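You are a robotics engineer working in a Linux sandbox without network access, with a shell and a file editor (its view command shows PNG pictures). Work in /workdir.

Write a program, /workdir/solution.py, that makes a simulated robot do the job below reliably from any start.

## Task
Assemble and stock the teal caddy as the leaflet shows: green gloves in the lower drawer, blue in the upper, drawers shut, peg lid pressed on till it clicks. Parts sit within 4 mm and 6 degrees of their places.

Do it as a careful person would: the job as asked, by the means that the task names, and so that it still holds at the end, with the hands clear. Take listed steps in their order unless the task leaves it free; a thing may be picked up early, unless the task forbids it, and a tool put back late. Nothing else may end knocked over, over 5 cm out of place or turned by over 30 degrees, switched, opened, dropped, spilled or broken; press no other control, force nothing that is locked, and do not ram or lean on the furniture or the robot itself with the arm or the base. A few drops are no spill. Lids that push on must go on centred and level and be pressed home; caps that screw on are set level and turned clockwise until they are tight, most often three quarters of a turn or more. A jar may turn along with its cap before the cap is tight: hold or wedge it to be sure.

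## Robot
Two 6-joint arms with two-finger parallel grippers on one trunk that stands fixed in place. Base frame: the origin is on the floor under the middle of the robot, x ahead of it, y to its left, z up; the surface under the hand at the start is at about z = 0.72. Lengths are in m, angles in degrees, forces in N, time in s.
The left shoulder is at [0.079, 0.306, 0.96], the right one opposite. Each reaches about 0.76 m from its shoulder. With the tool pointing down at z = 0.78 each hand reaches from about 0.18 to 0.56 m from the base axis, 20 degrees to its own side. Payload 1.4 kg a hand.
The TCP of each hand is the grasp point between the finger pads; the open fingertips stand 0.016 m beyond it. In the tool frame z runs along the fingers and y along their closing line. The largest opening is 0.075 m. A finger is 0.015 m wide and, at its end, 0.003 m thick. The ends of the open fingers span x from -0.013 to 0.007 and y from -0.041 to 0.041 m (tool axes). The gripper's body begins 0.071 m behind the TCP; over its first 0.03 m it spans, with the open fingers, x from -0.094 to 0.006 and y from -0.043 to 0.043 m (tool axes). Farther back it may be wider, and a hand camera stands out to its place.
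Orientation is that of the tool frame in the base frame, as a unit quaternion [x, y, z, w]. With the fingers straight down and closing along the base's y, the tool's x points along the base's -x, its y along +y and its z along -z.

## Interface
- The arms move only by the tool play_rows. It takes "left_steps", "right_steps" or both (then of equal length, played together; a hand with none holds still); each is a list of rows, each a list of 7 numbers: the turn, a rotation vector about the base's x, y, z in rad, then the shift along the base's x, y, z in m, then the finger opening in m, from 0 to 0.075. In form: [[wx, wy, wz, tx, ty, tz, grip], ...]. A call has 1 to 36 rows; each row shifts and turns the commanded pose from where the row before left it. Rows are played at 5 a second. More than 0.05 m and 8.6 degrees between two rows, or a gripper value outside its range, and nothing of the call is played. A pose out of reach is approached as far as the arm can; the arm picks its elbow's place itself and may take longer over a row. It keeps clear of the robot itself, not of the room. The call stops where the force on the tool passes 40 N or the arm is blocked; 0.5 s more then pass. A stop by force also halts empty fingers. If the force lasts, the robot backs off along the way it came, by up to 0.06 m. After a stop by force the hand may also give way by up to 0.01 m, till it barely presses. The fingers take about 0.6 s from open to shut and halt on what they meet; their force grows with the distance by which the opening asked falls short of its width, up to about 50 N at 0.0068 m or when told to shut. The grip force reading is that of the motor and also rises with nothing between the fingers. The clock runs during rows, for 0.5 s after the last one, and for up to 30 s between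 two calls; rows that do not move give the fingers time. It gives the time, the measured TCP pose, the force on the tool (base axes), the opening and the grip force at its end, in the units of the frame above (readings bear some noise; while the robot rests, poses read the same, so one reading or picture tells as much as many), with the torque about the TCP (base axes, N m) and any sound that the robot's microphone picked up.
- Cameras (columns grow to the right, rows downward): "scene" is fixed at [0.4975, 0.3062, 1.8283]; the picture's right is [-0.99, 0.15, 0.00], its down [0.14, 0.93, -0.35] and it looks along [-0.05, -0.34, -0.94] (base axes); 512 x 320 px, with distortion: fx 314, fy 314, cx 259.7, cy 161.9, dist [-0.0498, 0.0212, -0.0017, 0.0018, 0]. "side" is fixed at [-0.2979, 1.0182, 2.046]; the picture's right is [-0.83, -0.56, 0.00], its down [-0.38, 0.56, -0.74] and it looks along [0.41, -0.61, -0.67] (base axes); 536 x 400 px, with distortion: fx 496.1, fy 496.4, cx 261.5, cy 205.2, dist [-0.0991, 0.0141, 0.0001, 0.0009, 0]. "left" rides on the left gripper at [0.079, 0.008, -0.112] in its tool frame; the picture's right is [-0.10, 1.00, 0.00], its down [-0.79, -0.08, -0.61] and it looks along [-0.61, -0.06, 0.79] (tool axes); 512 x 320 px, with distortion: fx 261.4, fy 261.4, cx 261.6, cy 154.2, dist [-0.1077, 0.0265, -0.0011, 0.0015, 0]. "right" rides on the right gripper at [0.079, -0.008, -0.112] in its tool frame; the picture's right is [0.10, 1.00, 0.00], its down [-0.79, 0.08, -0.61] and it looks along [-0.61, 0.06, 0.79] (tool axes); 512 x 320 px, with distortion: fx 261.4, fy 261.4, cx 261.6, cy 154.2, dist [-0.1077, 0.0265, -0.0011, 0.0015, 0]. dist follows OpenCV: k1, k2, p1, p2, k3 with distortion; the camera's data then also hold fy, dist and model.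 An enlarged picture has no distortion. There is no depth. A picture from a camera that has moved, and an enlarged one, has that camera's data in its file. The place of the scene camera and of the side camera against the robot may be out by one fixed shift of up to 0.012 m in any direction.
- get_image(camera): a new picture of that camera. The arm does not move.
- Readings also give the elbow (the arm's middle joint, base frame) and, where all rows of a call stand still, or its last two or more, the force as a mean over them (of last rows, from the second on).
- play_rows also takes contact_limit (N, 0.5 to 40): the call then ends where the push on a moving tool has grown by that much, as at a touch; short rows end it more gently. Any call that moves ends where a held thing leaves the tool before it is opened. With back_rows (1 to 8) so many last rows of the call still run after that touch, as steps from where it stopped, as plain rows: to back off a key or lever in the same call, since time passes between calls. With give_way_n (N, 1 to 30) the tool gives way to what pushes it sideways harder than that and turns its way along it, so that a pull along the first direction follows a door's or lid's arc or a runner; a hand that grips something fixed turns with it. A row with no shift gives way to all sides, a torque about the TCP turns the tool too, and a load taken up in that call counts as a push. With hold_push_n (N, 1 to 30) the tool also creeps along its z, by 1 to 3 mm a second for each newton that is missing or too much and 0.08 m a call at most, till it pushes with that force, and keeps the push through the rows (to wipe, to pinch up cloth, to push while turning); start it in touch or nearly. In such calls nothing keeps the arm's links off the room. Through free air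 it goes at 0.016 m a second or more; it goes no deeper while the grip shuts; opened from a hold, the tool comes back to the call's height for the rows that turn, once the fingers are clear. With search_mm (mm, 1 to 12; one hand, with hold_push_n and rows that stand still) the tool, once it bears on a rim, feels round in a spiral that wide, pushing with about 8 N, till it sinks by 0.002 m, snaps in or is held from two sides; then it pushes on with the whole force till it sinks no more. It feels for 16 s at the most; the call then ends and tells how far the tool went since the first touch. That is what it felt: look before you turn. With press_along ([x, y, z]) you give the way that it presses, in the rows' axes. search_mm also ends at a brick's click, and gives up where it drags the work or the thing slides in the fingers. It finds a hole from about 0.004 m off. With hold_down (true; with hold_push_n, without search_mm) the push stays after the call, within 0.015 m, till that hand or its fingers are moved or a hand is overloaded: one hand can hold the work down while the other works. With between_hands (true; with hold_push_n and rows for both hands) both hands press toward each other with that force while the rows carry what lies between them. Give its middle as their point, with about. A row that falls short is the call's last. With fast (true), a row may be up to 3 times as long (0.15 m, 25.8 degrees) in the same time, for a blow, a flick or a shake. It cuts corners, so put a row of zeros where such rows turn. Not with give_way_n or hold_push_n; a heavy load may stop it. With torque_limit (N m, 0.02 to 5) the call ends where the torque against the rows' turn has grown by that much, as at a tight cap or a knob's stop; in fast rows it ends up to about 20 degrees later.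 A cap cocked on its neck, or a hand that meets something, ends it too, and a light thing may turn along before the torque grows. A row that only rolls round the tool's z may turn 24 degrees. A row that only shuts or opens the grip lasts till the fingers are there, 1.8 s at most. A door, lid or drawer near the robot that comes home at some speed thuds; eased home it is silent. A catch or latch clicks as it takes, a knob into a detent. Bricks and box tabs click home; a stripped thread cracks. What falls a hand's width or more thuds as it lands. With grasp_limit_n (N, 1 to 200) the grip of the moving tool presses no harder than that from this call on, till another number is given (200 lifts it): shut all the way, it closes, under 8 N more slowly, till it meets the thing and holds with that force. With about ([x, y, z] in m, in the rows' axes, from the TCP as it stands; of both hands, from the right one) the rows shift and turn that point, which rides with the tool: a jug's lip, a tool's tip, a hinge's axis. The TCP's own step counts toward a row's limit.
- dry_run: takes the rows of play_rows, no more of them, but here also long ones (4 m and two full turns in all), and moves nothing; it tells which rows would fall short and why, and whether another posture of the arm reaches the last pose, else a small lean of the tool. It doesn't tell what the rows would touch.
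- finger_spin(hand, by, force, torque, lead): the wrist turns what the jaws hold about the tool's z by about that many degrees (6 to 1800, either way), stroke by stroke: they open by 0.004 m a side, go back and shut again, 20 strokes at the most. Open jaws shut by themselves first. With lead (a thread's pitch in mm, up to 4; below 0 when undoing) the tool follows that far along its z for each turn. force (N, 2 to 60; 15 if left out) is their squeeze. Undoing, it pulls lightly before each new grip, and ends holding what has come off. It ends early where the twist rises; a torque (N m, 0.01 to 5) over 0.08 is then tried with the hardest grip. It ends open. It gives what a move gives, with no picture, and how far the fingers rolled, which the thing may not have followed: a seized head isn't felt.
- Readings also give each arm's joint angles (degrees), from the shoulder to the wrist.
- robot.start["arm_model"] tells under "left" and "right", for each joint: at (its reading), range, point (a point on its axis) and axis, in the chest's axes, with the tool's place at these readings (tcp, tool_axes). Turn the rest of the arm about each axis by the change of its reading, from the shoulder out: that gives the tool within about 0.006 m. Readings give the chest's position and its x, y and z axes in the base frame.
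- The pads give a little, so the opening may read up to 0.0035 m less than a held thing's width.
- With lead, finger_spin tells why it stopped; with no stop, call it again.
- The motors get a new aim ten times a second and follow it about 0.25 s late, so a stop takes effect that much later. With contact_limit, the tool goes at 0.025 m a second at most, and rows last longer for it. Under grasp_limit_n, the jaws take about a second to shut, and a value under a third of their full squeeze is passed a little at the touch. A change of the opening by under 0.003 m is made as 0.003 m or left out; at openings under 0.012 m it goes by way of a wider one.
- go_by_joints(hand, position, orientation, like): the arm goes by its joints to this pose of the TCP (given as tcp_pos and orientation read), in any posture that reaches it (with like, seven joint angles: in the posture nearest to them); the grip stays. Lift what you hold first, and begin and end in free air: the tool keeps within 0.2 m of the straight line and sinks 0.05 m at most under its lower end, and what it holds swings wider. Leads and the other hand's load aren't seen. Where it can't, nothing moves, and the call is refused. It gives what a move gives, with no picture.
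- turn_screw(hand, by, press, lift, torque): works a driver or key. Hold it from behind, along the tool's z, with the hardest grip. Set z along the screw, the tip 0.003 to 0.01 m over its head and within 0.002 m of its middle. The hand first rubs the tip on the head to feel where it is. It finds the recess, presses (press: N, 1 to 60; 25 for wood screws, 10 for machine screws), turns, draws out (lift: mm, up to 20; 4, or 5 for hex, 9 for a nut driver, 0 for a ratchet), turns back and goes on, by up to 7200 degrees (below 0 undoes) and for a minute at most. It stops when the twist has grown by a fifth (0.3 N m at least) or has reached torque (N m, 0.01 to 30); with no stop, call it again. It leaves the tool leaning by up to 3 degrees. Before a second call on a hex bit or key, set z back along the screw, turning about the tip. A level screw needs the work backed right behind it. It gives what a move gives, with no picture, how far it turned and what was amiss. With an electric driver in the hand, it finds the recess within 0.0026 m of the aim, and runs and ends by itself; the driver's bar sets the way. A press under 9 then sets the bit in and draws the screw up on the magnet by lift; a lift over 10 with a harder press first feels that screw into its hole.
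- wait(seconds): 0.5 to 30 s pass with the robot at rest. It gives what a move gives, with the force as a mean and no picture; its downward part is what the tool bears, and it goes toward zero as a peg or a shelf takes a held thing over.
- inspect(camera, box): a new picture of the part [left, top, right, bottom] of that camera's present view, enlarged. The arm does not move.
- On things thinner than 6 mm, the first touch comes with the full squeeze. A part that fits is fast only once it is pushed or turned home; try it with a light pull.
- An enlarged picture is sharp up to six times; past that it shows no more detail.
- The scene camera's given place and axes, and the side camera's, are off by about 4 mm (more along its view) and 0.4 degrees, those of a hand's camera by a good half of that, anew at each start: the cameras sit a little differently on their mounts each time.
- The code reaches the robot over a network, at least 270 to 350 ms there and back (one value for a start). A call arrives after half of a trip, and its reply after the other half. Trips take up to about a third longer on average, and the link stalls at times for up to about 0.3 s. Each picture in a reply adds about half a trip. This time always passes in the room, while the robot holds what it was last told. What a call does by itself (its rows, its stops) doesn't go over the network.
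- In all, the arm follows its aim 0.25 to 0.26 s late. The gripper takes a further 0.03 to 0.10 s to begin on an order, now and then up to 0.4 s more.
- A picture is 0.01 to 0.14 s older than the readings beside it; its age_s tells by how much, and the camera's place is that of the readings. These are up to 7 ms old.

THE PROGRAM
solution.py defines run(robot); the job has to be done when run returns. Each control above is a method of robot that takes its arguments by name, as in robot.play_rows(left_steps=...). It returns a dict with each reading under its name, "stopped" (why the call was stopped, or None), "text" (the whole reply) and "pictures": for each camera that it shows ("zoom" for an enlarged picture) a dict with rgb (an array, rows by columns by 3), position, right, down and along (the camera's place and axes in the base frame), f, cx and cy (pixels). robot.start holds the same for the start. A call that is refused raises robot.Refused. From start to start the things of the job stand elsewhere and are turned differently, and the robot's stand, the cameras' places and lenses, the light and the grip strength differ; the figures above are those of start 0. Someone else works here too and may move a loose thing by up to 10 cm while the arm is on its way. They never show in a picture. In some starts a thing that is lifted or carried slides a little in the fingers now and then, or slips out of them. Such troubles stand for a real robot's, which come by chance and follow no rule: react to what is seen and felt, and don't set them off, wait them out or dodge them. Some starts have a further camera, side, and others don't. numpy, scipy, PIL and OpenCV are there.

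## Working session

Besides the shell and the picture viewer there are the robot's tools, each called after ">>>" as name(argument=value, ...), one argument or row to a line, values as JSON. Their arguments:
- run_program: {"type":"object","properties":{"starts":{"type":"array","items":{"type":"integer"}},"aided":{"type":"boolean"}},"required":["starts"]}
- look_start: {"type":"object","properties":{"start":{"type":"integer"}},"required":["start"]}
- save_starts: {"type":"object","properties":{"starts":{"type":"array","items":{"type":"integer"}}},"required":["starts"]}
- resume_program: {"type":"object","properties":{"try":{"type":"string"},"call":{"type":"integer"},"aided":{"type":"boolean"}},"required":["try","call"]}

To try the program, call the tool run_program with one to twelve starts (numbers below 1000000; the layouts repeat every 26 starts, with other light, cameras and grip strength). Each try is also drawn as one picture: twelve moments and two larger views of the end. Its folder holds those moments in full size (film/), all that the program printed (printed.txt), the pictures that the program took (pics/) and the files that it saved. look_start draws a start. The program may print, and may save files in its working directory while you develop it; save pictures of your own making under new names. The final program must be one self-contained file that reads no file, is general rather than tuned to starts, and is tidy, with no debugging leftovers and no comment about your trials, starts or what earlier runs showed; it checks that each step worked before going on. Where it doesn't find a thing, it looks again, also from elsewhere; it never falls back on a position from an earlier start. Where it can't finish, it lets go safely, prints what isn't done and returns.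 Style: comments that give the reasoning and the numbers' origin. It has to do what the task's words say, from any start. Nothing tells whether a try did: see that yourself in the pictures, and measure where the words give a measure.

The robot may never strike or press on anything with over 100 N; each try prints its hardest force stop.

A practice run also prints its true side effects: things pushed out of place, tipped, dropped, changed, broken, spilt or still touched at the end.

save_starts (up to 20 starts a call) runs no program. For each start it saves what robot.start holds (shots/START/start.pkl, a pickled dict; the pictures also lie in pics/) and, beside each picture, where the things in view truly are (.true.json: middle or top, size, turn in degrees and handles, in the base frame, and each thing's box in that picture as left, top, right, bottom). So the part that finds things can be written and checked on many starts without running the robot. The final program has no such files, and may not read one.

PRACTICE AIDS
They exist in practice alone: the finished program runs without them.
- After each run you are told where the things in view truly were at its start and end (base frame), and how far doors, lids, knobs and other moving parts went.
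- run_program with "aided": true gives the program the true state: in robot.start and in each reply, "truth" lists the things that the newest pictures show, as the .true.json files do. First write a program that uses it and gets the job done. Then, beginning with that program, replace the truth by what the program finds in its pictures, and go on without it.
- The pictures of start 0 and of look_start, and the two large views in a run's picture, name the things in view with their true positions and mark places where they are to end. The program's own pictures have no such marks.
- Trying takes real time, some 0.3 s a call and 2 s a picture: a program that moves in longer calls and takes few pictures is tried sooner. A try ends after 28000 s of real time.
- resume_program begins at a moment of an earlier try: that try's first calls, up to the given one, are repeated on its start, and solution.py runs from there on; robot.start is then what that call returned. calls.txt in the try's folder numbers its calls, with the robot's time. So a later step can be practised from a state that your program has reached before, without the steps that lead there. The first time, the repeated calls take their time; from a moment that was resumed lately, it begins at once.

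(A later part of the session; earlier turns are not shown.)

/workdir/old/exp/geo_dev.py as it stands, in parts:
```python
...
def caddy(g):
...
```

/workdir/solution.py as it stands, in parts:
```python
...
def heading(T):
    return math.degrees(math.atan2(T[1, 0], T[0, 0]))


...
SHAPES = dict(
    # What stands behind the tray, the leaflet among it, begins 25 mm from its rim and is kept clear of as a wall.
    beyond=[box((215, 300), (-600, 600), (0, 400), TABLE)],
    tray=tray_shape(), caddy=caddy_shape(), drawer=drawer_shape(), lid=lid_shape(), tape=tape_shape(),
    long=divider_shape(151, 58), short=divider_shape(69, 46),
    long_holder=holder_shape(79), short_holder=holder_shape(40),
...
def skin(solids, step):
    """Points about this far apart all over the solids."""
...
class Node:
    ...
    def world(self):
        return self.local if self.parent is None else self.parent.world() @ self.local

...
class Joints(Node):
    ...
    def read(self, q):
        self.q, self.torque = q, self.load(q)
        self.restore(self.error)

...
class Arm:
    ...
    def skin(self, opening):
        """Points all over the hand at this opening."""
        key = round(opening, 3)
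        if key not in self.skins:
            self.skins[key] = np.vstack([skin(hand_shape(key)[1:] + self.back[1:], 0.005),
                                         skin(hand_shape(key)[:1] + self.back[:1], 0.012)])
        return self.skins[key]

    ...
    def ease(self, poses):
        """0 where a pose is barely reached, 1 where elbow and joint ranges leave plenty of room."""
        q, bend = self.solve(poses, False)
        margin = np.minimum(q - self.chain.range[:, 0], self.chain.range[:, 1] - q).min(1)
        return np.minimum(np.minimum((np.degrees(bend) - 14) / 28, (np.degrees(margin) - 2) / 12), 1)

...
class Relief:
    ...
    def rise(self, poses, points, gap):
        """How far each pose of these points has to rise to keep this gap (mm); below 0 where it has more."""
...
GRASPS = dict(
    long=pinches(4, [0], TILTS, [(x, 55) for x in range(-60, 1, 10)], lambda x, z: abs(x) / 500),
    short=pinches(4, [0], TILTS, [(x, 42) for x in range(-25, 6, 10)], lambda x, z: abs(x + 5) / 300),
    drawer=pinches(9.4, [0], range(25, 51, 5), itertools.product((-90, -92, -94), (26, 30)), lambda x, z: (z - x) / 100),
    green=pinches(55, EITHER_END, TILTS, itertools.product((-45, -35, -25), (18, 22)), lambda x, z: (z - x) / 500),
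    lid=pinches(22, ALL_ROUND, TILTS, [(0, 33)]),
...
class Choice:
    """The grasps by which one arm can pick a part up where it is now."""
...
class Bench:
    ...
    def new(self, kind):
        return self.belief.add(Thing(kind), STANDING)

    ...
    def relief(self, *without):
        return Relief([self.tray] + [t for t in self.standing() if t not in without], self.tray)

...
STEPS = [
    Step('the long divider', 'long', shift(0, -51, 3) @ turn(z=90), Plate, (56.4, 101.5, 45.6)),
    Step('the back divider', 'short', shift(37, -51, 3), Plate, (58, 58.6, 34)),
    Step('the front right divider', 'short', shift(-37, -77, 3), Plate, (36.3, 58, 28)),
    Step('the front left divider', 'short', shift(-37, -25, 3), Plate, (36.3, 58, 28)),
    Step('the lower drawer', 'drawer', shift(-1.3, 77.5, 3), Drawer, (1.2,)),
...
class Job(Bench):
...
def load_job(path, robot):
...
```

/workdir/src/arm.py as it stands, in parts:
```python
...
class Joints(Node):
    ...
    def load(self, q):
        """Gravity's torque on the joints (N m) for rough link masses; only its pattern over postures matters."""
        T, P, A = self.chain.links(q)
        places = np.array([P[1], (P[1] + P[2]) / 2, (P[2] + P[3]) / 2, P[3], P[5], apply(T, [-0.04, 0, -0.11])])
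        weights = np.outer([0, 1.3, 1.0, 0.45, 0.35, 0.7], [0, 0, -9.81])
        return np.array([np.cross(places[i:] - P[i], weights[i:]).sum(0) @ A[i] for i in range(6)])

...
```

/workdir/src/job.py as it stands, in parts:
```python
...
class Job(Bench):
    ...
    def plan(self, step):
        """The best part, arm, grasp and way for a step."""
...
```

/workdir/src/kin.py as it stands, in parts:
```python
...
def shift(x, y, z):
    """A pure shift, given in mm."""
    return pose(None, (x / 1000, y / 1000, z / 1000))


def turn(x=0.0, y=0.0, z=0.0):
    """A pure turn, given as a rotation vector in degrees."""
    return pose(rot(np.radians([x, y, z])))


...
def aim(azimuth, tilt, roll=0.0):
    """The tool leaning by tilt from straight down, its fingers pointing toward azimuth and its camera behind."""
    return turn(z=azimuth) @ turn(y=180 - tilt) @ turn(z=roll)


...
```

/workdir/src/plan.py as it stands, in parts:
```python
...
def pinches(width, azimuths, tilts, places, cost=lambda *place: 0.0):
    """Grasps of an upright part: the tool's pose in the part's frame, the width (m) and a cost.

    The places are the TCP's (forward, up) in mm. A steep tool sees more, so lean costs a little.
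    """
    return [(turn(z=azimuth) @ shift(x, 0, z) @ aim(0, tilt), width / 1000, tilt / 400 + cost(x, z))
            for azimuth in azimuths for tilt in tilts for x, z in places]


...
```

```bash
cd /workdir && cat src/vision.py src/belief.py
```

```text
# ---------------------------------------------------------------- pictures and the edges in them

def camera_pose(data):
    R = Rotation.from_matrix(np.array([data['right'], data['down'], data['along']], float).T).as_matrix()
    return pose(R, data['position'])


def tones(rgb):
    """Log brightness and two log colour ratios: light and colour cast only shift these."""
    L = np.log(np.maximum(rgb, 0) + 12.0)
    return np.stack([L.mean(-1), L[..., 0] - L[..., 1], L[..., 2] - L[..., 1]], -1)


def is_clear(step):
    """Whether a step in tone is large enough for its sign to hold in any light."""
    return np.abs(step).max(-1, initial=0) > 0.25


def likeness(change, step):
    """How well a measured change of tone fits an expected step, from 0 to 1."""
    hue = (step[..., 1:] ** 2).sum(-1)
    by_hue = (change[..., 1:] * step[..., 1:]).sum(-1) / np.maximum(0.35 * hue, 1e-6)
    by_light = np.where(is_clear(step), change[..., 0] * np.sign(step[..., 0]) / 0.12,
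                        np.minimum(np.abs(change[..., 0]) / 0.2, 0.5))
    colourless = np.clip(1.5 - np.hypot(change[..., 1], change[..., 2]) / 0.3, 0.1, 1)
    return np.clip(np.where(hue > 0.09, by_hue, colourless * np.minimum(by_light, 1)), 0, 1)


class Picture:
    """One picture with its lens; the camera's place is a node of the belief, so that it can be fitted."""

    def __init__(self, data, node):
        self.node = node
        self.rgb = cv2.GaussianBlur(np.asarray(data['rgb'], np.float32), (0, 0), 0.8)
        self.size = np.array(self.rgb.shape[1::-1])
        self.f = np.array([data['f'], data.get('fy', data['f'])])
        self.centre = np.array([data['cx'], data['cy']])
        self.dist = np.array(data.get('dist', np.zeros(5)), float)
        self.changes, self.maps = {}, {}
        self.unclaimed = np.ones(self.rgb.shape[:2], np.float32)

    def lens(self, X):
        """Pixels of points in the camera's frame."""
        flat = X[..., :2] / np.maximum(X[..., 2:], 1e-3)
        if not self.dist.any():
            return flat * self.f + self.centre
        x, y = flat.T
        k1, k2, p1, p2, k3 = self.dist
        r2 = np.minimum(x * x + y * y, 2.5)
        s = 1 + r2 * (k1 + r2 * (k2 + r2 * k3))
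        bent = [x * s + 2 * p1 * x * y + p2 * (r2 + 2 * x * x), y * s + p1 * (r2 + 2 * y * y) + 2 * p2 * x * y]
        return np.array(bent).T * self.f + self.centre

    def project(self, X):
        return self.lens(apply(inv(self.node.world()), X))

    def inside(self, uv, margin):
        return ((uv > margin) & (uv < self.size - 1 - margin)).all(-1)

    def shows(self, thing):
        """False where a thing surely lies outside the picture."""
        X = apply(inv(self.node.world()) @ thing.world(), np.vstack([s.corners for s in thing.solids]))
        uv = self.lens(X)
        return X[:, 2].max() > 0 and (uv.max(0) > 0).all() and (uv.min(0) < self.size).all()

    def box_round(self, X):
        """The part of the picture that holds these points, for an enlargement of five times at the most."""
        uv = np.clip(self.project(X), 0, self.size)
        half = self.size / 2 * np.clip((np.ptp(uv, axis=0) / self.size).max(), 0.2, 1)
        middle = np.clip((uv.min(0) + uv.max(0)) / 2, half, self.size - half)
        return np.r_[middle - half, middle + half].astype(int).tolist()

    def at(self, uv):
        return cv2.remap(self.rgb, np.asarray(uv, np.float32), None, cv2.INTER_LINEAR, borderMode=cv2.BORDER_REPLICATE)

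    def claim(self, outline):
        """Edges that belong to a known thing are poor evidence for another."""
        for u, v in np.round(outline.uv).astype(int).tolist():
            cv2.circle(self.unclaimed, (u, v), 2, 0.4, -1)

    def edge_map(self, step, normal, slack):
        """For every second pixel, how well an edge with about this step and direction fits within slack of them."""
        way = int(round(math.atan2(normal[1], normal[0]) * 8 / math.pi)) % 16
        kind = np.r_[0, np.round(step[1:] * 3) / 3] if np.hypot(*step[1:]) > 0.3 else np.r_[np.sign(step[0]), 0, 0]
        if way >= 8:
            way, kind = way - 8, -kind
        if way not in self.changes:
            grid = np.dstack(np.meshgrid(*(np.arange(0, n, 2) for n in self.size)))
            across = 1.5 * np.array([math.cos(way * math.pi / 8), math.sin(way * math.pi / 8)])
            self.changes[way] = tones(self.at(grid + across)) - tones(self.at(grid - across))
        key = (way, slack, *kind)
        if key not in self.maps:
            fits = (255 * likeness(0.6 * self.changes[way], kind.astype(np.float32))).astype(np.uint8)
            wide = cv2.dilate(fits, cv2.getStructuringElement(cv2.MORPH_ELLIPSE, (2 * slack + 1,) * 2))
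            self.maps[key] = cv2.blur(wide, (3, 3))
        return self.maps[key]


def cast(eye, rays, things):
    """What unit rays from the eye meet first: its distance, colour and normal, and the thing's index."""
    with np.errstate(divide='ignore', invalid='ignore'):
        depth = np.where(rays[:, 2] < 0, (TRAY_Z - 0.006 - eye[2]) / rays[:, 2], np.inf)
        colour = np.tile(np.array(TABLE, float), (len(rays), 1))
        normal = np.tile([0.0, 0.0, 1.0], (len(rays), 1))
        which = np.full(len(rays), -1)
        for k, thing in enumerate(things):
            T = thing.world()
            origin, D = apply(inv(T), eye), rays @ T[:3, :3]
            balls = np.array([s.ball for s in thing.solids])
            middles = balls[:, :3] - origin
            passing = np.maximum(middles @ D.T, 0) ** 2 > ((middles ** 2).sum(1) - balls[:, 3] ** 2)[:, None]
            for j in np.flatnonzero(passing.any(1)):
                s, near = thing.solids[j], np.flatnonzero(passing[j])
                slope = s.normals @ D[near].T
                t = (s.offsets - s.normals @ origin)[:, None] / slope
                enter = np.where(slope < 0, t, -np.inf)
                t0, t1 = enter.max(0), np.where(slope >= 0, t, np.inf).min(0)
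                hit = (t0 < t1) & (t0 > 0) & (t0 < depth[near])
                i = near[hit]
                depth[i], colour[i], which[i] = t0[hit], s.colour, k
                normal[i] = s.normals[enter[:, hit].argmax(0)] @ T[:3, :3].T
    return depth, colour, normal, which


class Outline:
    """Points on those edges of a thing that a picture should show, with the step in tone across each."""

    def __init__(self, picture, thing, scene, spacing=6.0):
        self.picture, self.thing = picture, thing
        camera, T = picture.node.world(), thing.world()
        eye = camera[:3, 3]
        ends = []
        for s in thing.solids:
            facing = (s.normals @ apply(inv(T), eye) > s.offsets)[s.edge_faces]
            ends.append(s.corners[s.edges[((facing[:, 0] != facing[:, 1]) | (facing.all(1) & s.crease)) & s.sharp]])
        ends = np.concatenate(ends)
        span = np.linalg.norm(picture.project(apply(T, ends[:, 0])) - picture.project(apply(T, ends[:, 1])), axis=1)
        # Edges shorter than the spacing get a point by turns.
        count = np.clip(np.floor(span / spacing + np.arange(len(span)) * 0.618 % 1), 0, 300).astype(int)
        edge = np.repeat(np.arange(len(ends)), count)
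        share = (np.arange(len(edge)) - np.repeat(np.cumsum(count) - count, count) + 0.5) / count[edge]
        along = ends[edge, 1] - ends[edge, 0]
        P = ends[edge, 0] + share[:, None] * along
        X = apply(T, P)
        uv = picture.project(X)
        keep = picture.inside(uv, 4) & ((X - eye) @ camera[:3, 2] > 0.02)
        P, X, uv, along, edge = P[keep], X[keep], uv[keep], along[keep] @ T[:3, :3].T, edge[keep]
        unit = lambda v: v / np.maximum(np.linalg.norm(v, axis=1), 1e-12)[:, None]
        tangent = unit(picture.project(X + 1e-4 * unit(along)) - uv)
        rays, distance = unit(X - eye), np.linalg.norm(X - eye, axis=1)
        side = unit(np.cross(rays, along)) * 1.2 / picture.f[0]
        rays = np.array([rays, rays - side, rays + side])
        met = cast(eye, rays.reshape(-1, 3), [thing] + [t for t in scene if t is not thing])
        depth, colour, normal, which = (a.reshape((3, len(P)) + a.shape[1:]) for a in met)
        # Light comes from above: an upright face shows about 0.65 as bright as a level one.
        tone = tones(colour[1:] * (0.65 + 0.35 * normal[1:, :, 2:]))
        step = tone[1] - tone[0]
        folded = (normal[1] * normal[2]).sum(1) < 0.9
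        depth = np.minimum(depth, 9)
        jumps = np.abs(depth[1] - depth[2]) > 0.008
        # Inside corners lie in soft shadow, so a step in brightness alone can't be counted on there.
        hollow = ~jumps & (((depth[1, :, None] * rays[1] - depth[2, :, None] * rays[2]) * normal[2]).sum(1) > 1e-5)
        step[hollow, 0] = np.clip(step[hollow, 0], -0.2, 0.2)
        unhidden = (depth[0] > distance - 0.0005) & (np.minimum(depth[1], depth[2]) > distance - 0.03)
        keep = unhidden & (folded | jumps | (np.abs(step).max(1, initial=0) > 0.1)) & (which[1:] == 0).any(0)
        self.points, self.uv, self.step, self.tangent = P[keep], uv[keep], step[keep], tangent[keep]
        self.normal = self.tangent @ np.array([[0.0, 1.0], [-1.0, 0.0]])
        self.clear = is_clear(self.step)
        # All points of an edge share its error in the model, so together they count as one measurement of it.
        self.shared = np.bincount(edge[keep])[edge[keep]] * (thing.blur * picture.f[0] / distance[keep]) ** 2

    def measure(self, reach):
        """Looks this many pixels to both sides of each point for steps like the expected one."""
        offsets = np.arange(-reach - 2, reach + 3.0)
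        line = self.uv[:, None] + offsets[:, None] * self.normal[:, None]
        profile = sum(self.picture.at(line + k * self.tangent[:, None]) for k in (-2, -1, 0, 1, 2)) / 5
        slope = np.linalg.norm(profile[:, 2:] - profile[:, :-2], axis=2)
        before, here, after = slope[:, :-2], slope[:, 1:-1], slope[:, 2:]
        peak = (here >= before) & (here > after) & self.picture.inside(line[:, 2:-2], 1)
        tone = tones(profile)
        self.found = offsets[2:-2] + peak * 0.5 * (before - after) / np.minimum(before - 2 * here + after, -1e-6)
        self.quality = peak * likeness(tone[:, 4:] - tone[:, :-4], self.step[:, None]) * here / (here + 6.0)

    def match(self, spread):
        """Each point's distance (px) to its likeliest step, and the weight that this deserves."""
        moved = ((self.picture.project(apply(self.thing.world(), self.points)) - self.uv) * self.normal).sum(1)
        gap = self.found - moved[:, None]
        weight = self.quality / (1 + (gap / spread) ** 2) ** 2
        best = np.arange(len(gap)), weight.argmax(1)
        return gap[best], weight[best]

    def slopes(self):
        """How far each point moves across its edge (px) with a twist of the thing about the base's origin."""
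        camera = self.picture.node.world()
        X = apply(self.thing.world(), self.points)
        C = apply(inv(camera), X)
        n = self.normal * self.picture.f
        g = (np.c_[n, -(n * C[:, :2]).sum(1) / C[:, 2]] / C[:, 2:]) @ camera[:3, :3].T
        return np.c_[g, np.cross(X, g)]

    def hits(self):
        """For each clear edge point, how surely it lies on a fitting step."""
        return np.minimum(self.match(2.0)[1][self.clear] / 0.4, 1)


# ---------------------------------------------------------------- what is believed about places

def spreads(mm, degrees):
    """Standard deviations of a twist, from those along and about the three axes."""
    return np.r_[np.broadcast_to(mm, 3) / 1000.0, np.radians(np.broadcast_to(degrees, 3))]


class Node:
    """A frame that hangs on a parent frame, or on the base. Its error is a twist in its own axes."""

    def __init__(self, local, parent=None, solids=(), blur=0.0005):
        self.local, self.parent, self.solids, self.blur = local, parent, list(solids), blur
        self.slot = None

    def world(self):
        return self.local if self.parent is None else self.parent.world() @ self.local

    def state(self):
        return self.local, self.parent

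    def restore(self, state):
        self.local, self.parent = state

    def nudge(self, change):
        self.local = nudged(self.local, change)

    def slopes(self):
        return adjoint(self.world())


class Belief:
    """The nodes with the joint covariance of their errors: an iterated Kalman filter whose measurements are edges."""

    def __init__(self):
        self.nodes, self.P = [], np.zeros((0, 0))

    def add(self, node, spread):
        node.slot = slice(len(self.P), len(self.P) + len(spread))
        self.nodes.append(node)
        self.P = np.pad(self.P, (0, len(spread)))
        self.loosen(node, spread)
        return node

    def loosen(self, node, spread, frame=None):
        """Adds doubt about a node, along its own axes or those of a frame given in them."""
        root = np.diag(spread) if frame is None else adjoint(frame) * spread
        self.P[node.slot, node.slot] += root @ root.T

    def put(self, node, local, parent, spread, frame=None):
        """Sets a node's place anew, whatever was believed of it before."""
        node.local, node.parent = local, parent
        self.P[node.slot], self.P[:, node.slot] = 0, 0
        self.loosen(node, spread, frame)

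    def slopes(self, node):
        """The twist of the node about the base's origin for each error in the belief."""
        A = np.zeros((6, len(self.P)))
        while node is not None:
            A[:, node.slot] = node.slopes()
            node = node.parent
        return A

    def rehang(self, node, parent):
        """Gives a node another parent and leaves it where it is."""
        T = node.world()
        F = np.eye(len(self.P))
        F[node.slot] = adjoint(inv(T)) @ (self.slopes(node) - self.slopes(parent))
        node.local, node.parent = (T if parent is None else inv(parent.world()) @ T), parent
        self.P = F @ self.P @ F.T

    def nudge(self, change):
        for node in self.nodes:
            if np.abs(change[node.slot]).max() > 1e-6:
                node.nudge(change[node.slot])

    def save(self):
        return [node.state() for node in self.nodes], self.P.copy()

    def restore(self, saved):
        for node, state in zip(self.nodes, saved[0]):
            node.restore(state)
        self.P = saved[1].copy()

    def outlines(self, pictures, things, scene):
        return [o for o in (Outline(p, t, scene) for p in pictures for t in things if p.shows(t)) if len(o.points) >= 4]

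    def relative(self, outline):
        return self.slopes(outline.thing) - self.slopes(outline.picture.node)

    def doubts(self, outlines):
        """The belief's three main errors for these outlines, one spread each, and how many pixels each moves them."""
        root = np.linalg.cholesky(self.P)
        J = np.vstack([o.slopes() @ self.relative(o) for o in outlines]) @ root
        squares, ways = np.linalg.eigh(J.T @ J)
        # An edge shows only the part of a shift that runs across it: half of it, in the mean of squares.
        return ways.T[:-4:-1] @ root.T, np.sqrt(2 * np.abs(squares[:-4:-1]) / len(J))

    def fit(self, pictures, things, scene, reaches, start=None):
        """Moves the nodes till the things' edges lie on those in the pictures; tells each thing's hits."""
        prior = np.linalg.inv(self.P)
        total = np.zeros(len(prior)) if start is None else start.copy()
        self.nudge(total)
        for reach in reaches:
            outlines = self.outlines(pictures, things, scene)
            links = [self.relative(o) for o in outlines]
            for o in outlines:
                o.measure(reach)
            for spread in reach * np.array([0.8, 0.55, 0.4, 0.35]):
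                H, b = prior.copy(), -prior @ total
                for o, A in zip(outlines, links):
                    gap, weight = o.match(spread)
                    J = o.slopes()
                    weighed = J.T * weight / (max(1.2, spread) ** 2 + o.shared)
                    H += A.T @ (weighed @ J) @ A
                    b += A.T @ (weighed @ gap)
                change = np.linalg.solve(H, b)
                self.nudge(change)
                total += change
        self.P = np.linalg.inv(H)
        self.P = (self.P + self.P.T) / 2
        return {t: np.concatenate([[]] + [o.hits() for o in outlines if o.thing is t]) for t in things}

    def register(self, pictures, things, scene):
        """Fits things as widely as the doubt about them calls for. A poor fit leaves the belief as it was."""
        outlines = self.outlines(pictures, things, scene)
        if not outlines:
            return {}
        things = list(dict.fromkeys(o.thing for o in outlines))
        ways, sizes = self.doubts(outlines)
        reaches = [r for r in (18, 10, 5) if r < 4 * np.linalg.norm(sizes)] + [3]
        # Beyond about 8 px a fit may settle on the wrong edges, so it is also begun from either side.
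        starts = sorted(itertools.product(*[(0, 1.3, -1.3) if size > 6 else (0,) for size in sizes]), key=np.linalg.norm)
        saved, best = self.save(), (-1.0,)
        for start in starts[:19]:
            self.restore(saved)
            hits = self.fit(pictures, things, scene, reaches, np.array(start) @ ways)
            best = max(best, (support(*hits.values()), hits, self.save()), key=lambda result: result[0])
            if best[0] > 0.72:
                break
        self.restore(best[2] if best[0] > SEEN else saved)
        return best[1]


# Right fits find 0.6 to 0.9 of their edge points, wrong ones mostly under 0.4.
SEEN = 0.45


def support(*hits):
    """The share of expected edge points that were found; a handful of points proves little."""
    return float(sum(np.sum(h) for h in hits) / (sum(len(h) for h in hits) + 4))


def candidates(picture, thing, scene, places, stances):
    """Tries a thing at all these places (4 mm apart) in all these stances; gives the likeliest poses, best first."""
    camera = inv(picture.node.world())
    places = places[picture.inside(picture.project(places), 0)]
    if not len(places):
        return []
    middle = places[np.linalg.norm(places - places.mean(0), axis=1).argmin()]
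    slack = int(np.clip(round(0.001 * picture.f[0] / apply(camera, middle)[2]), 1, 3))
    found = []
    for stance in stances:
        model = Node(pose(None, middle) @ stance, None, thing.solids)
        o = Outline(picture, model, scene, 4.0)
        probes = np.random.default_rng(0).permutation(np.flatnonzero(o.clear))[:60]
        if len(probes) < 8:
            continue
        left, score = apply(camera, places), np.zeros(len(places))
        for k, i in enumerate(probes):
            uv = picture.lens(left + camera[:3, :3] @ apply(stance, o.points[i]))
            u, v = np.clip(uv + 1, 0, picture.size - 1).astype(int).T
            score += picture.edge_map(o.step[i], o.normal[i], slack)[v // 2, u // 2] * picture.unclaimed[v, u]
            if k in (7, 19):
                best = np.argsort(-score)[:max(len(score) // 6, 50)]
                left, score = left[best], score[best]
        found += [(score[i] / 255 / len(probes), pose(None, apply(inv(camera), left[i])) @ stance)
                  for i in np.argsort(-score)[:12]]
    chosen = []
    for score, T in sorted(found, key=lambda pair: -pair[0]):
        if score > 0.3 and all(apart(T, other)[0] > 10 or apart(T, other)[1] > 25 for other in chosen):
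            chosen.append(T)
            if len(chosen) == 6:
                break
    return chosen
```

```bash
cd /workdir && cat src/debug.py build.py t/a.py /tmp/p1.py; ls runs; ls runs/016_start12 | head -50
```

```text
# ---------------------------------------------------------------- development only
import pickle, sys, types, time, os
np.set_printoptions(precision=2, suppress=True, linewidth=220)
DEV = types.SimpleNamespace(calls=0, truth={}, spent={}, t0=time.time(), show=True, quiet=False)


def note(*a, out=False):
    words = [f'[{DEV.calls}]'] + [f'{x:.2f}' if isinstance(x, (float, np.floating)) else x for x in a]
    with open('log.txt', 'a') as f:
        print(*words, file=f)
    if out:
        print(*words)


def tw(A, B):
    t = twist_between(A, B)
    return np.r_[t[:3] * 1000, np.degrees(t[3:])]


class Counted:
    def __init__(self, robot):
        self.robot, self.start, self.Refused = robot, robot.start, robot.Refused
        self.log('start', {}, self.start)

    def log(self, name, kw, r):
        if type(self.robot).__name__ != 'Replay':
            r = dict(r, pictures={c: {k: v for k, v in p.items() if k != 'rgb'} for c, p in (r.get('pictures') or {}).items()})
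            with open('replies.pkl', 'ab') as f:
                pickle.dump((DEV.calls, name, kw, r), f)

    def __getattr__(self, name):
        def call(**kw):
            t = time.time()
            r = getattr(self.robot, name)(**kw)
            DEV.spent[name] = np.add(DEV.spent.get(name, 0), (1, time.time() - t, max(len(kw.get('left_steps', [])), len(kw.get('right_steps', [])))))
            DEV.calls += 1
            self.log(name, kw, r)
            if r.get('truth'):
                DEV.truth = r['truth']
            return r
        return call


def tell(arm):
    r = arm.reply
    text = [l for l in r['text'].splitlines() if any(w in l.lower() for w in ('sound', 'click', 'thud', 'heard', 'felt', 'sank', 'touch'))]
    if not DEV.quiet or text or r['stopped']:
        note(' ', arm.hand[0], 'tcp', arm.tool.world()[:3, 3] * 1000, 'lag', (arm.chain.forward(arm.joints.q)[:3, 3] - arm.chain.forward(arm.aim)[:3, 3]) * 1000,
             'F', r[arm.hand + '_ft_force'], 'op', 1000 * arm.opening, r['stopped'] or '', *text)


def show(bench, pics, name, hits=None):
    if hits is not None:
        note('look', name, ' '.join(f"{getattr(t, 'kind', 'hand')}:{support(h):.2f}/{len(h)}" for t, h in hits.items() if len(h) > 8 and 'holder' not in getattr(t, 'kind', '')))
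    if not DEV.show:
        return
    ims, scene = [], bench.scene()
    for pic in pics if isinstance(pics, list) else [pics]:
        scale = 1.5 if pic.size[1] < 400 else 1
        im = cv2.resize(np.clip(pic.rgb[:, :, ::-1] * 1.3, 0, 255).astype(np.uint8), None, fx=scale, fy=scale, interpolation=cv2.INTER_CUBIC)
        for o in bench.belief.outlines([pic], scene[1:], scene):
            o.measure(3)
            for (u, v), w, s in zip((o.uv + 0.5) * scale - 0.5, o.match(2.0)[1], o.clear):
                cv2.circle(im, (int(round(u)), int(round(v))), 1, (0, 255, 0) if w > 0.25 else ((0, 0, 255) if s else (255, 0, 255)), -1)
        ims.append(im)
    cv2.imwrite(f'o{DEV.calls:03d}_{name}.jpg', np.hstack(ims), [cv2.IMWRITE_JPEG_QUALITY, 88])


def true_of(name):
    return [(*(round(1000 * v) for v in t['centre']), t['yaw'], t['tilt']) for t in DEV.truth or [] if dict(tape='tape', lid='peg lid').get(name, name) in t['name']]


class Saver(pickle.Pickler):
    def persistent_id(self, obj):
        if isinstance(obj, Counted):
            return ('robot',)
        if isinstance(obj, type) and globals().get(obj.__name__) is obj and obj is not Rotation:
            return ('class', obj.__name__)
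        return None

    def reducer_override(self, obj):
        if not isinstance(obj, type) and globals().get(type(obj).__name__) is type(obj) and not isinstance(obj, Counted):
            state = {k: v for k, v in obj.__dict__.items()}
            if isinstance(obj, Thing):
                state['solids'] = None
            if isinstance(obj, Picture):
                state['changes'], state['maps'], state['rgb'] = {}, {}, None
            if isinstance(obj, Arm):
                state['skins'], state['reply'] = {}, None
            return object.__new__, (type(obj),), state
        return NotImplemented


def checkpoint(job, name):
    note('checkpoint', name, f'real {time.time() - DEV.t0:.0f} s, cpu {time.process_time():.0f} s', DEV.spent)
    with open(f'ck{DEV.calls:03d}.pkl', 'wb') as f:
        Saver(f).dump(job)


def load_job(path, robot):
    class Loader(pickle.Unpickler):
        def persistent_load(self, pid):
            return robot if pid[0] == 'robot' else globals()[pid[1]]
    job = Loader(open(path, 'rb')).load()
    DEV.calls = int(os.path.basename(path)[2:-4])
    for n in job.belief.nodes:
        if isinstance(n, Thing):
            n.solids = SHAPES[n.kind]
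    return job
"""build.py [final] | [main file] [checkpoint]"""
import sys,re
mods=['kin','shapes','vision','belief','arm','plan','bench','job']
src=''.join(open(f'/workdir/src/{m}.py').read() for m in mods)
a=sys.argv[1:]
if a[:1]==['final']:
    src=''.join(l for l in src.splitlines(True) if not l.rstrip().endswith('#dev'))
else:
    src+=open('/workdir/src/debug.py').read()
    ck=[x for x in a if x.endswith('.pkl')]
    src+=f"\nRESUME = {('/workdir/'+ck[0]) if ck else None!r}\n"
    for x in a:
        if x.endswith('.py'): src+='\n\n'+open(x).read()
        elif '=' in x: src+=x+'\n'
compile(src,'solution.py','exec')
open('/workdir/solution.py','w').write(src)
def run(robot):
    robot = Counted(robot)
    if RESUME:
        job = load_job(RESUME, robot)
    else:
        job = Job(robot)
        job.find_tray()
        job.survey()
    try:
        for step in STEPS[len(job.done):globals().get('UNTIL', 99)]:
            checkpoint(job, step.name)
            job.carry_out(step)
        job.use()
    except Trouble as t:
        note('TROUBLE', t, out=True)
    checkpoint(job, 'end')
import sys; sys.path.insert(0,'/workdir')
from dev import *
ns={'__name__':'sol'}; exec(compile(open('/workdir/solution.py').read(),'/workdir/solution.py','exec'),ns); globals().update({k:v for k,v in ns.items() if k[:2]!='__'})
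os.chdir('/tmp/rp'); 
ns['note']=lambda *a,out=False: print(*[f'{x:.2f}' if isinstance(x,(float,np.floating)) else x for x in a])
job=load_job('/workdir/runs/016_start12/ck028.pkl',None); job.done=[]
for st in STEPS:
    t=time.time()
    try: arm,part,grasp,width,seat,off=job.plan(st)
    except Trouble as e: print(e); part=[p for p in job.things if p.kind==st.kind and p not in job.done][0]; seat=st.seat
    part.local,part.parent=seat,job.caddy; job.done.append(part); print('   %.1f'%(time.time()-t))
003_start2
004_start0
004_start3
005_start10
006_start12
007_start12
008_start12
008_start14
008_start21
009_start14
009_start21
010_start0
010_start10
010_start19
010_start2
010_start3
010_start7
011_start12
012_start12
013_start12
014_start12
015_start12
016_start10
016_start12
016_start21
017_start12
calls.txt
ck028.pkl
ck037.pkl
film
film.png
o009_survey.jpg
o011_right.jpg
o013_right.jpg
o015_right.jpg
o017_right.jpg
o020_left.jpg
o022_left.jpg
o024_left.jpg
o026_left.jpg
o028_left.jpg
o030_right.jpg
o032_right.jpg
o037_right.jpg
pics
printed.txt
replies.pkl
solution.py
```

View /workdir/runs/016_start12/o009_survey.jpg

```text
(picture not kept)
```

```bash
cd /workdir && python3 build.py t/a.py && cat > /tmp/p2.py <<'EOF'
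import sys; sys.path.insert(0,'/workdir')
from dev import *
ns={'__name__':'sol'}; exec(compile(open('/workdir/solution.py').read(),'/workdir/solution.py','exec'),ns); globals().update({k:v for k,v in ns.items() if k[:2]!='__'})
os.chdir('/tmp/rp'); 
ns['note']=lambda *a,out=False: print(*[f'{x:.2f}' if isinstance(x,(float,np.floating)) else x for x in a])
job=load_job('/workdir/runs/016_start12/ck028.pkl',None); job.done=[]
for t in job.things: print(t.kind, t.world()[:3,3]*1000, round(heading(t.world()),1))
rel=job.relief()
for kind in ('green','blue'):
    part=[t for t in job.things if t.kind==kind][0]
    arm=job.arms[0]
    G, widths, costs = (np.array(column) for column in zip(*GRASPS[part.kind]))
    picks=part.world()@G
    print(kind, arm.ease(picks).max(), np.sort(rel.rise(picks, arm.skin(0.073),0)*1000)[:10])
    c=Choice(arm,part,rel); print(len(c.grasps))
EOF
python3 /tmp/p2.py
```

```text
long [ 564.72 -210.55  723.98] -180.0
long_holder [ 564.86 -210.6   723.99] -179.9
tape [349.07 149.05 724.12] 6.5
green [373.73 324.43 723.93] 178.9
blue [373.88 228.57 723.97] -179.7
short [ 399.42 -154.97  724.02] 0.2
short_holder [ 399.5  -155.01  724.03] 0.2
short [399.57 -70.95 724.03] 0.2
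short_holder [399.64 -70.99 724.04] 0.2
brown [ 339.24 -206.33  724.01] -12.7
pink [ 425.07 -336.09  723.98] 3.4
short [533.2  237.96 723.97] 0.4
short_holder [533.1  238.03 723.97] 0.4
yellow [ 339.74 -270.8   724.  ] -3.9
purple [ 340.04 -340.69  724.02] -2.9
lid [ 570.03 -310.45  724.01] 0.0
red [ 425.04 -256.    723.97] -179.4
drawer [569.52 320.04 724.01] 0.1
caddy [559.38 -17.65 723.8 ] 0.0
drawer [569.76 192.88 724.11] 0.1
green -4.454586407559958 [-7.79 -7.79 -7.79 -3.79 -3.79 -3.79]
0
blue -4.7087852886666655 [-7.83 -7.83 -7.83 -3.83 -3.83 -3.83]
0
```

```bash
cd /workdir && python3 - <<'EOF'
s=open('src/plan.py').read()
s=s.replace("""    return [(turn(z=azimuth) @ shift(x, 0, z) @ aim(0, tilt), width / 1000, tilt / 400 + cost(x, z))
            for azimuth in azimuths for tilt in tilts for x, z in places]""","""    return [(turn(z=azimuth) @ shift(x, 0, z) @ aim(0, tilt), width / 1000, tilt / 400 + cost(x, z))
            for x, z in places for azimuth in azimuths for tilt in tilts]""")
open('src/plan.py','w').write(s)
EOF
cat dev.py; python3 -c "
import json
d=json.load(open('/workdir/shots/12/pics/000_scene.true.json')) if __import__('os').path.exists('/workdir/shots/12/pics/000_scene.true.json') else None
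print(d if d is None else json.dumps(d)[:1500])"; ls shots/12 shots/12/pics
```

```text
import sys,os,json,glob,pickle,time
def load_src(*names):
    ns={}
    for n in names: exec(compile(open(f'/workdir/src/{n}.py').read(),n+'.py','exec'),ns)
    return ns
import numpy as np, cv2
np.set_printoptions(precision=2, suppress=True, linewidth=200)
def loadpic(f):
    d=json.load(open(f[:-4]+'.json')); d['rgb']=cv2.imread(f)[:,:,::-1].copy(); return d
def draw(ns,pic,things,scene,scale=2,gain=1.3,spacing=4):
    im=cv2.resize(np.clip(pic.rgb[:,:,::-1]*gain,0,255).astype(np.uint8),None,fx=scale,fy=scale,interpolation=cv2.INTER_CUBIC)
    for t in things:
        o=ns['Outline'](pic,t,scene,spacing)
        if not len(o.points): continue
        o.measure(3); gap,w=o.match(2.0)
        for (u,v),wi,s in zip((o.uv+0.5)*scale-0.5,w,o.clear):
            cv2.circle(im,(int(round(u)),int(round(v))),0 if scale<2 else 1,(0,255,0) if wi>0.25 else ((0,0,255) if s else (255,0,255)),-1)
    return im
def montage(ims,out,cols=2):
    h=max(i.shape[0] for i in ims); w=max(i.shape[1] for i in ims)
    ims=[cv2.copyMakeBorder(i,0,h-i.shape[0],0,w-i.shape[1],cv2.BORDER_CONSTANT) for i in ims]
    while len(ims)%cols: ims.append(np.zeros_like(ims[0]))
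    cv2.imwrite(out,np.vstack([np.hstack(ims[r:r+cols]) for r in range(0,len(ims),cols)]))
def plot(series,w=320,h=200,title='',xy=False):
    im=np.full((h,w,3),255,np.uint8); cols=[(200,0,0),(0,0,220),(0,150,0),(0,140,200),(150,0,150),(0,0,0)]
    S=[np.asarray(s,float) if xy else np.c_[np.arange(len(s)),s] for s in series]; A=np.vstack(S); lo,hi=A.min(0),A.max(0); hi=np.maximum(hi,lo+1e-9)
    f=lambda P:np.c_[8+(P[:,0]-lo[0])/(hi[0]-lo[0])*(w-16),h-8-(P[:,1]-lo[1])/(hi[1]-lo[1])*(h-28)].round().astype(np.int32)
    z=f(np.zeros((1,2)))[0]; cv2.line(im,(0,int(z[1])),(w,int(z[1])),(200,200,200)); cv2.line(im,(int(z[0]),0),(int(z[0]),h),(200,200,200))
    for s,c in zip(S,cols):
        P=f(s)
        if not xy: cv2.polylines(im,[P],False,c,1,cv2.LINE_AA)
        for p in P: cv2.circle(im,tuple(map(int,p)),2,c,-1)
    cv2.putText(im,f'{title} x[{lo[0]:.2f},{hi[0]:.2f}] y[{lo[1]:.2f},{hi[1]:.2f}]',(2,12),0,.4,(0,0,0)); return im
{"time_s": 0.0, "things": [{"name": "long divider", "centre": [0.57, -0.21, 0.753], "size": [0.151, 0.004, 0.058], "yaw": 0.0, "tilt": 0, "foot_top_z": [0.724, 0.782], "box": [247, 103, 276, 140]}, {"name": "short divider", "centre": [0.405, -0.07, 0.747], "size": [0.004, 0.069, 0.046], "yaw": -90.0, "tilt": 0, "foot_top_z": [0.724, 0.77], "box": [259, 178, 267, 191]}, {"name": "short divider", "centre": [0.405, -0.112, 0.747], "size": [0.004, 0.069, 0.046], "yaw": -90.0, "tilt": 0, "foot_top_z": [0.724, 0.77], "box": [263, 164, 277, 183]}, {"name": "short divider", "centre": [0.405, -0.154, 0.747], "size": [0.004, 0.069, 0.046], "yaw": -90.0, "tilt": 0, "foot_top_z": [0.724, 0.77], "box": [271, 157, 286, 175]}, {"name": "white drawer", "centre": [0.565, 0.32, 0.746], "size": [0.095, 0.166, 0.044], "yaw": -90.0, "tilt": 0, "foot_top_z": [0.724, 0.768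], "box": [112, 189, 163, 242]}, {"name": "white drawer", "centre": [0.565, 0.193, 0.746], "size": [0.095, 0.166, 0.044], "yaw": -90.0, "tilt": 0, "foot_top_z": [0.724, 0.768], "box": [144, 166, 193, 217]}, {"name": "green glove bundle", "centre": [0.38, 0.325, 0.734], "size": [0.055, 0.11, 0.02], "yaw": -90.0, "tilt": 0, "foot_top_z": [0.724, 0.744], "box": [155, 245, 187, 282]}, {"name": "blue glove bundle", "centre": [0.38, 0.23, 0.734], "size": [0.055, 0.11, 0.02], "yaw": -90.0, "tilt": 0, "foot_top_z": [0.724, 0.744], "box": [179, 227, 210, 263]}, {"name": "plaster tape roll", "centre": [0.355, 0.15, 0.736], "size": [0.049, 0
shots/12:
pics
start.pkl

shots/12/pics:
000_left.json
000_left.png
000_left.true.json
000_right.json
000_right.png
000_right.true.json
000_scene.json
000_scene.png
000_scene.true.json
000_side.json
000_side.png
000_side.true.json
```

```bash
cd /workdir && cat > off.py <<'EOF'
"""Offline: a Job with things at their true places for a stand (planner tests)."""
import sys; sys.path.insert(0,'/workdir')
from dev import *
import types
ns={'__name__':'sol'}; exec(compile(open('/workdir/solution.py').read(),'/workdir/solution.py','exec'),ns)
os.makedirs('/tmp/rp',exist_ok=True); os.chdir('/tmp/rp')
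ns['note']=lambda *a,out=False: print(*[f'{x:.2f}' if isinstance(x,(float,np.floating)) else x for x in a])
globals().update({k:v for k,v in ns.items() if k[:2]!='__'})
STANDS={0:(620,-260),1:(620,-310),2:(670,-360),5:(620,-210),6:(670,-310),7:(670,-210),12:(570,-210),13:(620,-360),18:(570,-260)}
LAY=dict(caddy=[(-5,193)],long=[(0,0)],short=[(-165,56),(-165,98),(-165,140)],drawer=[(5,403),(5,530)],green=[(-190,535)],blue=[(-190,440)],tape=[(-215,360)],
         pink=[(-140,-125)],red=[(-140,-45)],brown=[(-225,5)],yellow=[(-225,-60)],purple=[(-225,-130)],lid=[(5,-100)])
def make_job(n):
    start=pickle.load(open(f'/workdir/shots/{n}/start.pkl','rb'))
    job=Job(types.SimpleNamespace(start=start)); x0,y0=STANDS[n]
    P=lambda x,y: shift(x0+x,y0+y,724)
    job.tray.local=P(-90,205); lay={k:list(v) for k,v in LAY.items()}
    for t in list(job.missing):
        t.local=P(*lay[t.kind].pop()); job.things.append(t); job.missing.remove(t)
        if t.kind+'_holder' in SHAPES:
            h=job.new(t.kind+'_holder'); h.local=t.local.copy(); job.things.append(h)
    return job
EOF
python3 build.py t/a.py && cat > /tmp/p1.py <<'EOF'
import sys; sys.path.insert(0,'/workdir')
from off import *
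job=make_job(int(sys.argv[1]))
if len(sys.argv)>2: job.caddy.local=job.caddy.local@shift(float(sys.argv[2]),float(sys.argv[3]),0)@turn(z=float(sys.argv[4]))
for st in STEPS:
    t=time.time()
    try: arm,part,grasp,width,seat,off=job.plan(st)
    except Trouble as e: print(e); part=[p for p in job.things if p.kind==st.kind and p not in job.done][0]; seat=st.seat
    part.local,part.parent=seat,job.caddy; job.done.append(part); print('   %.1f'%(time.time()-t),end='')
EOF
python3 /tmp/p1.py 12
```

```text
plan the long divider right 0.72 turn 0.00 last [0. 0. 0.] at [-50.   0.  55.] azimuth 0.00 tilt 40.00
   0.2plan the back divider right 1.34 turn 0.00 last [0. 0. 0.] at [-5.  0. 42.] azimuth 0.00 tilt 35.00
   0.2plan the front right divider right 1.39 turn 0.00 last [0. 0. 0.] at [-5.  0. 42.] azimuth 0.00 tilt 15.00
   0.1plan the front left divider right 1.23 turn 0.00 last [0. 0. 0.] at [-15.   0.  42.] azimuth 0.00 tilt 20.00
   0.1plan the lower drawer left 1.23 turn 0.00 last [0. 0. 0.] at [-92.   0.  26.] azimuth 0.00 tilt 40.00
   0.2plan the green gloves left -0.49 turn 0.00 last [ 0.  0. 52.] at [-25.   0.  22.] azimuth 0.00 tilt 25.00
   0.3plan the upper drawer left 1.23 turn 0.00 last [0. 0. 0.] at [-92.   0.  26.] azimuth 0.00 tilt 40.00
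   0.1plan the blue gloves left 1.08 turn 0.00 last [0. 0. 4.] at [-45.   0.  22.] azimuth 0.00 tilt 20.00
   0.1plan the peg lid right 1.30 turn 0.00 last [0. 0. 0.] at [ 0.  0. 33.] azimuth 50.00 tilt 50.00
   0.2plan the tape roll left 1.22 turn 0.00 last [0. 0. 0.] at [ 0.  0. 19.] azimuth -40.00 tilt 35.00
   0.4plan the purple gauze roll right 1.38 turn 0.00 last [0. 0. 0.] at [ 0.  0. 68.] azimuth -20.00 tilt 20.00
   0.3plan the yellow tub right 1.36 turn 0.00 last [0. 0. 0.] at [ 0.  0. 74.] azimuth 40.00 tilt 25.00
   0.3plan the brown bottle right 1.21 turn 0.00 last [0. 0. 0.] at [ 0.  0. 74.] azimuth 80.00 tilt 40.00
   0.6plan the red carton right 1.16 turn 0.00 last [0. 0. 0.] at [-3.  0. 74.] azimuth 0.00 tilt 50.00
   0.2plan the pink bottle right 1.29 turn 0.00 last [0. 0. 0.] at [  0.   0. 106.] azimuth 30.00 tilt 55.00
   0.2
```

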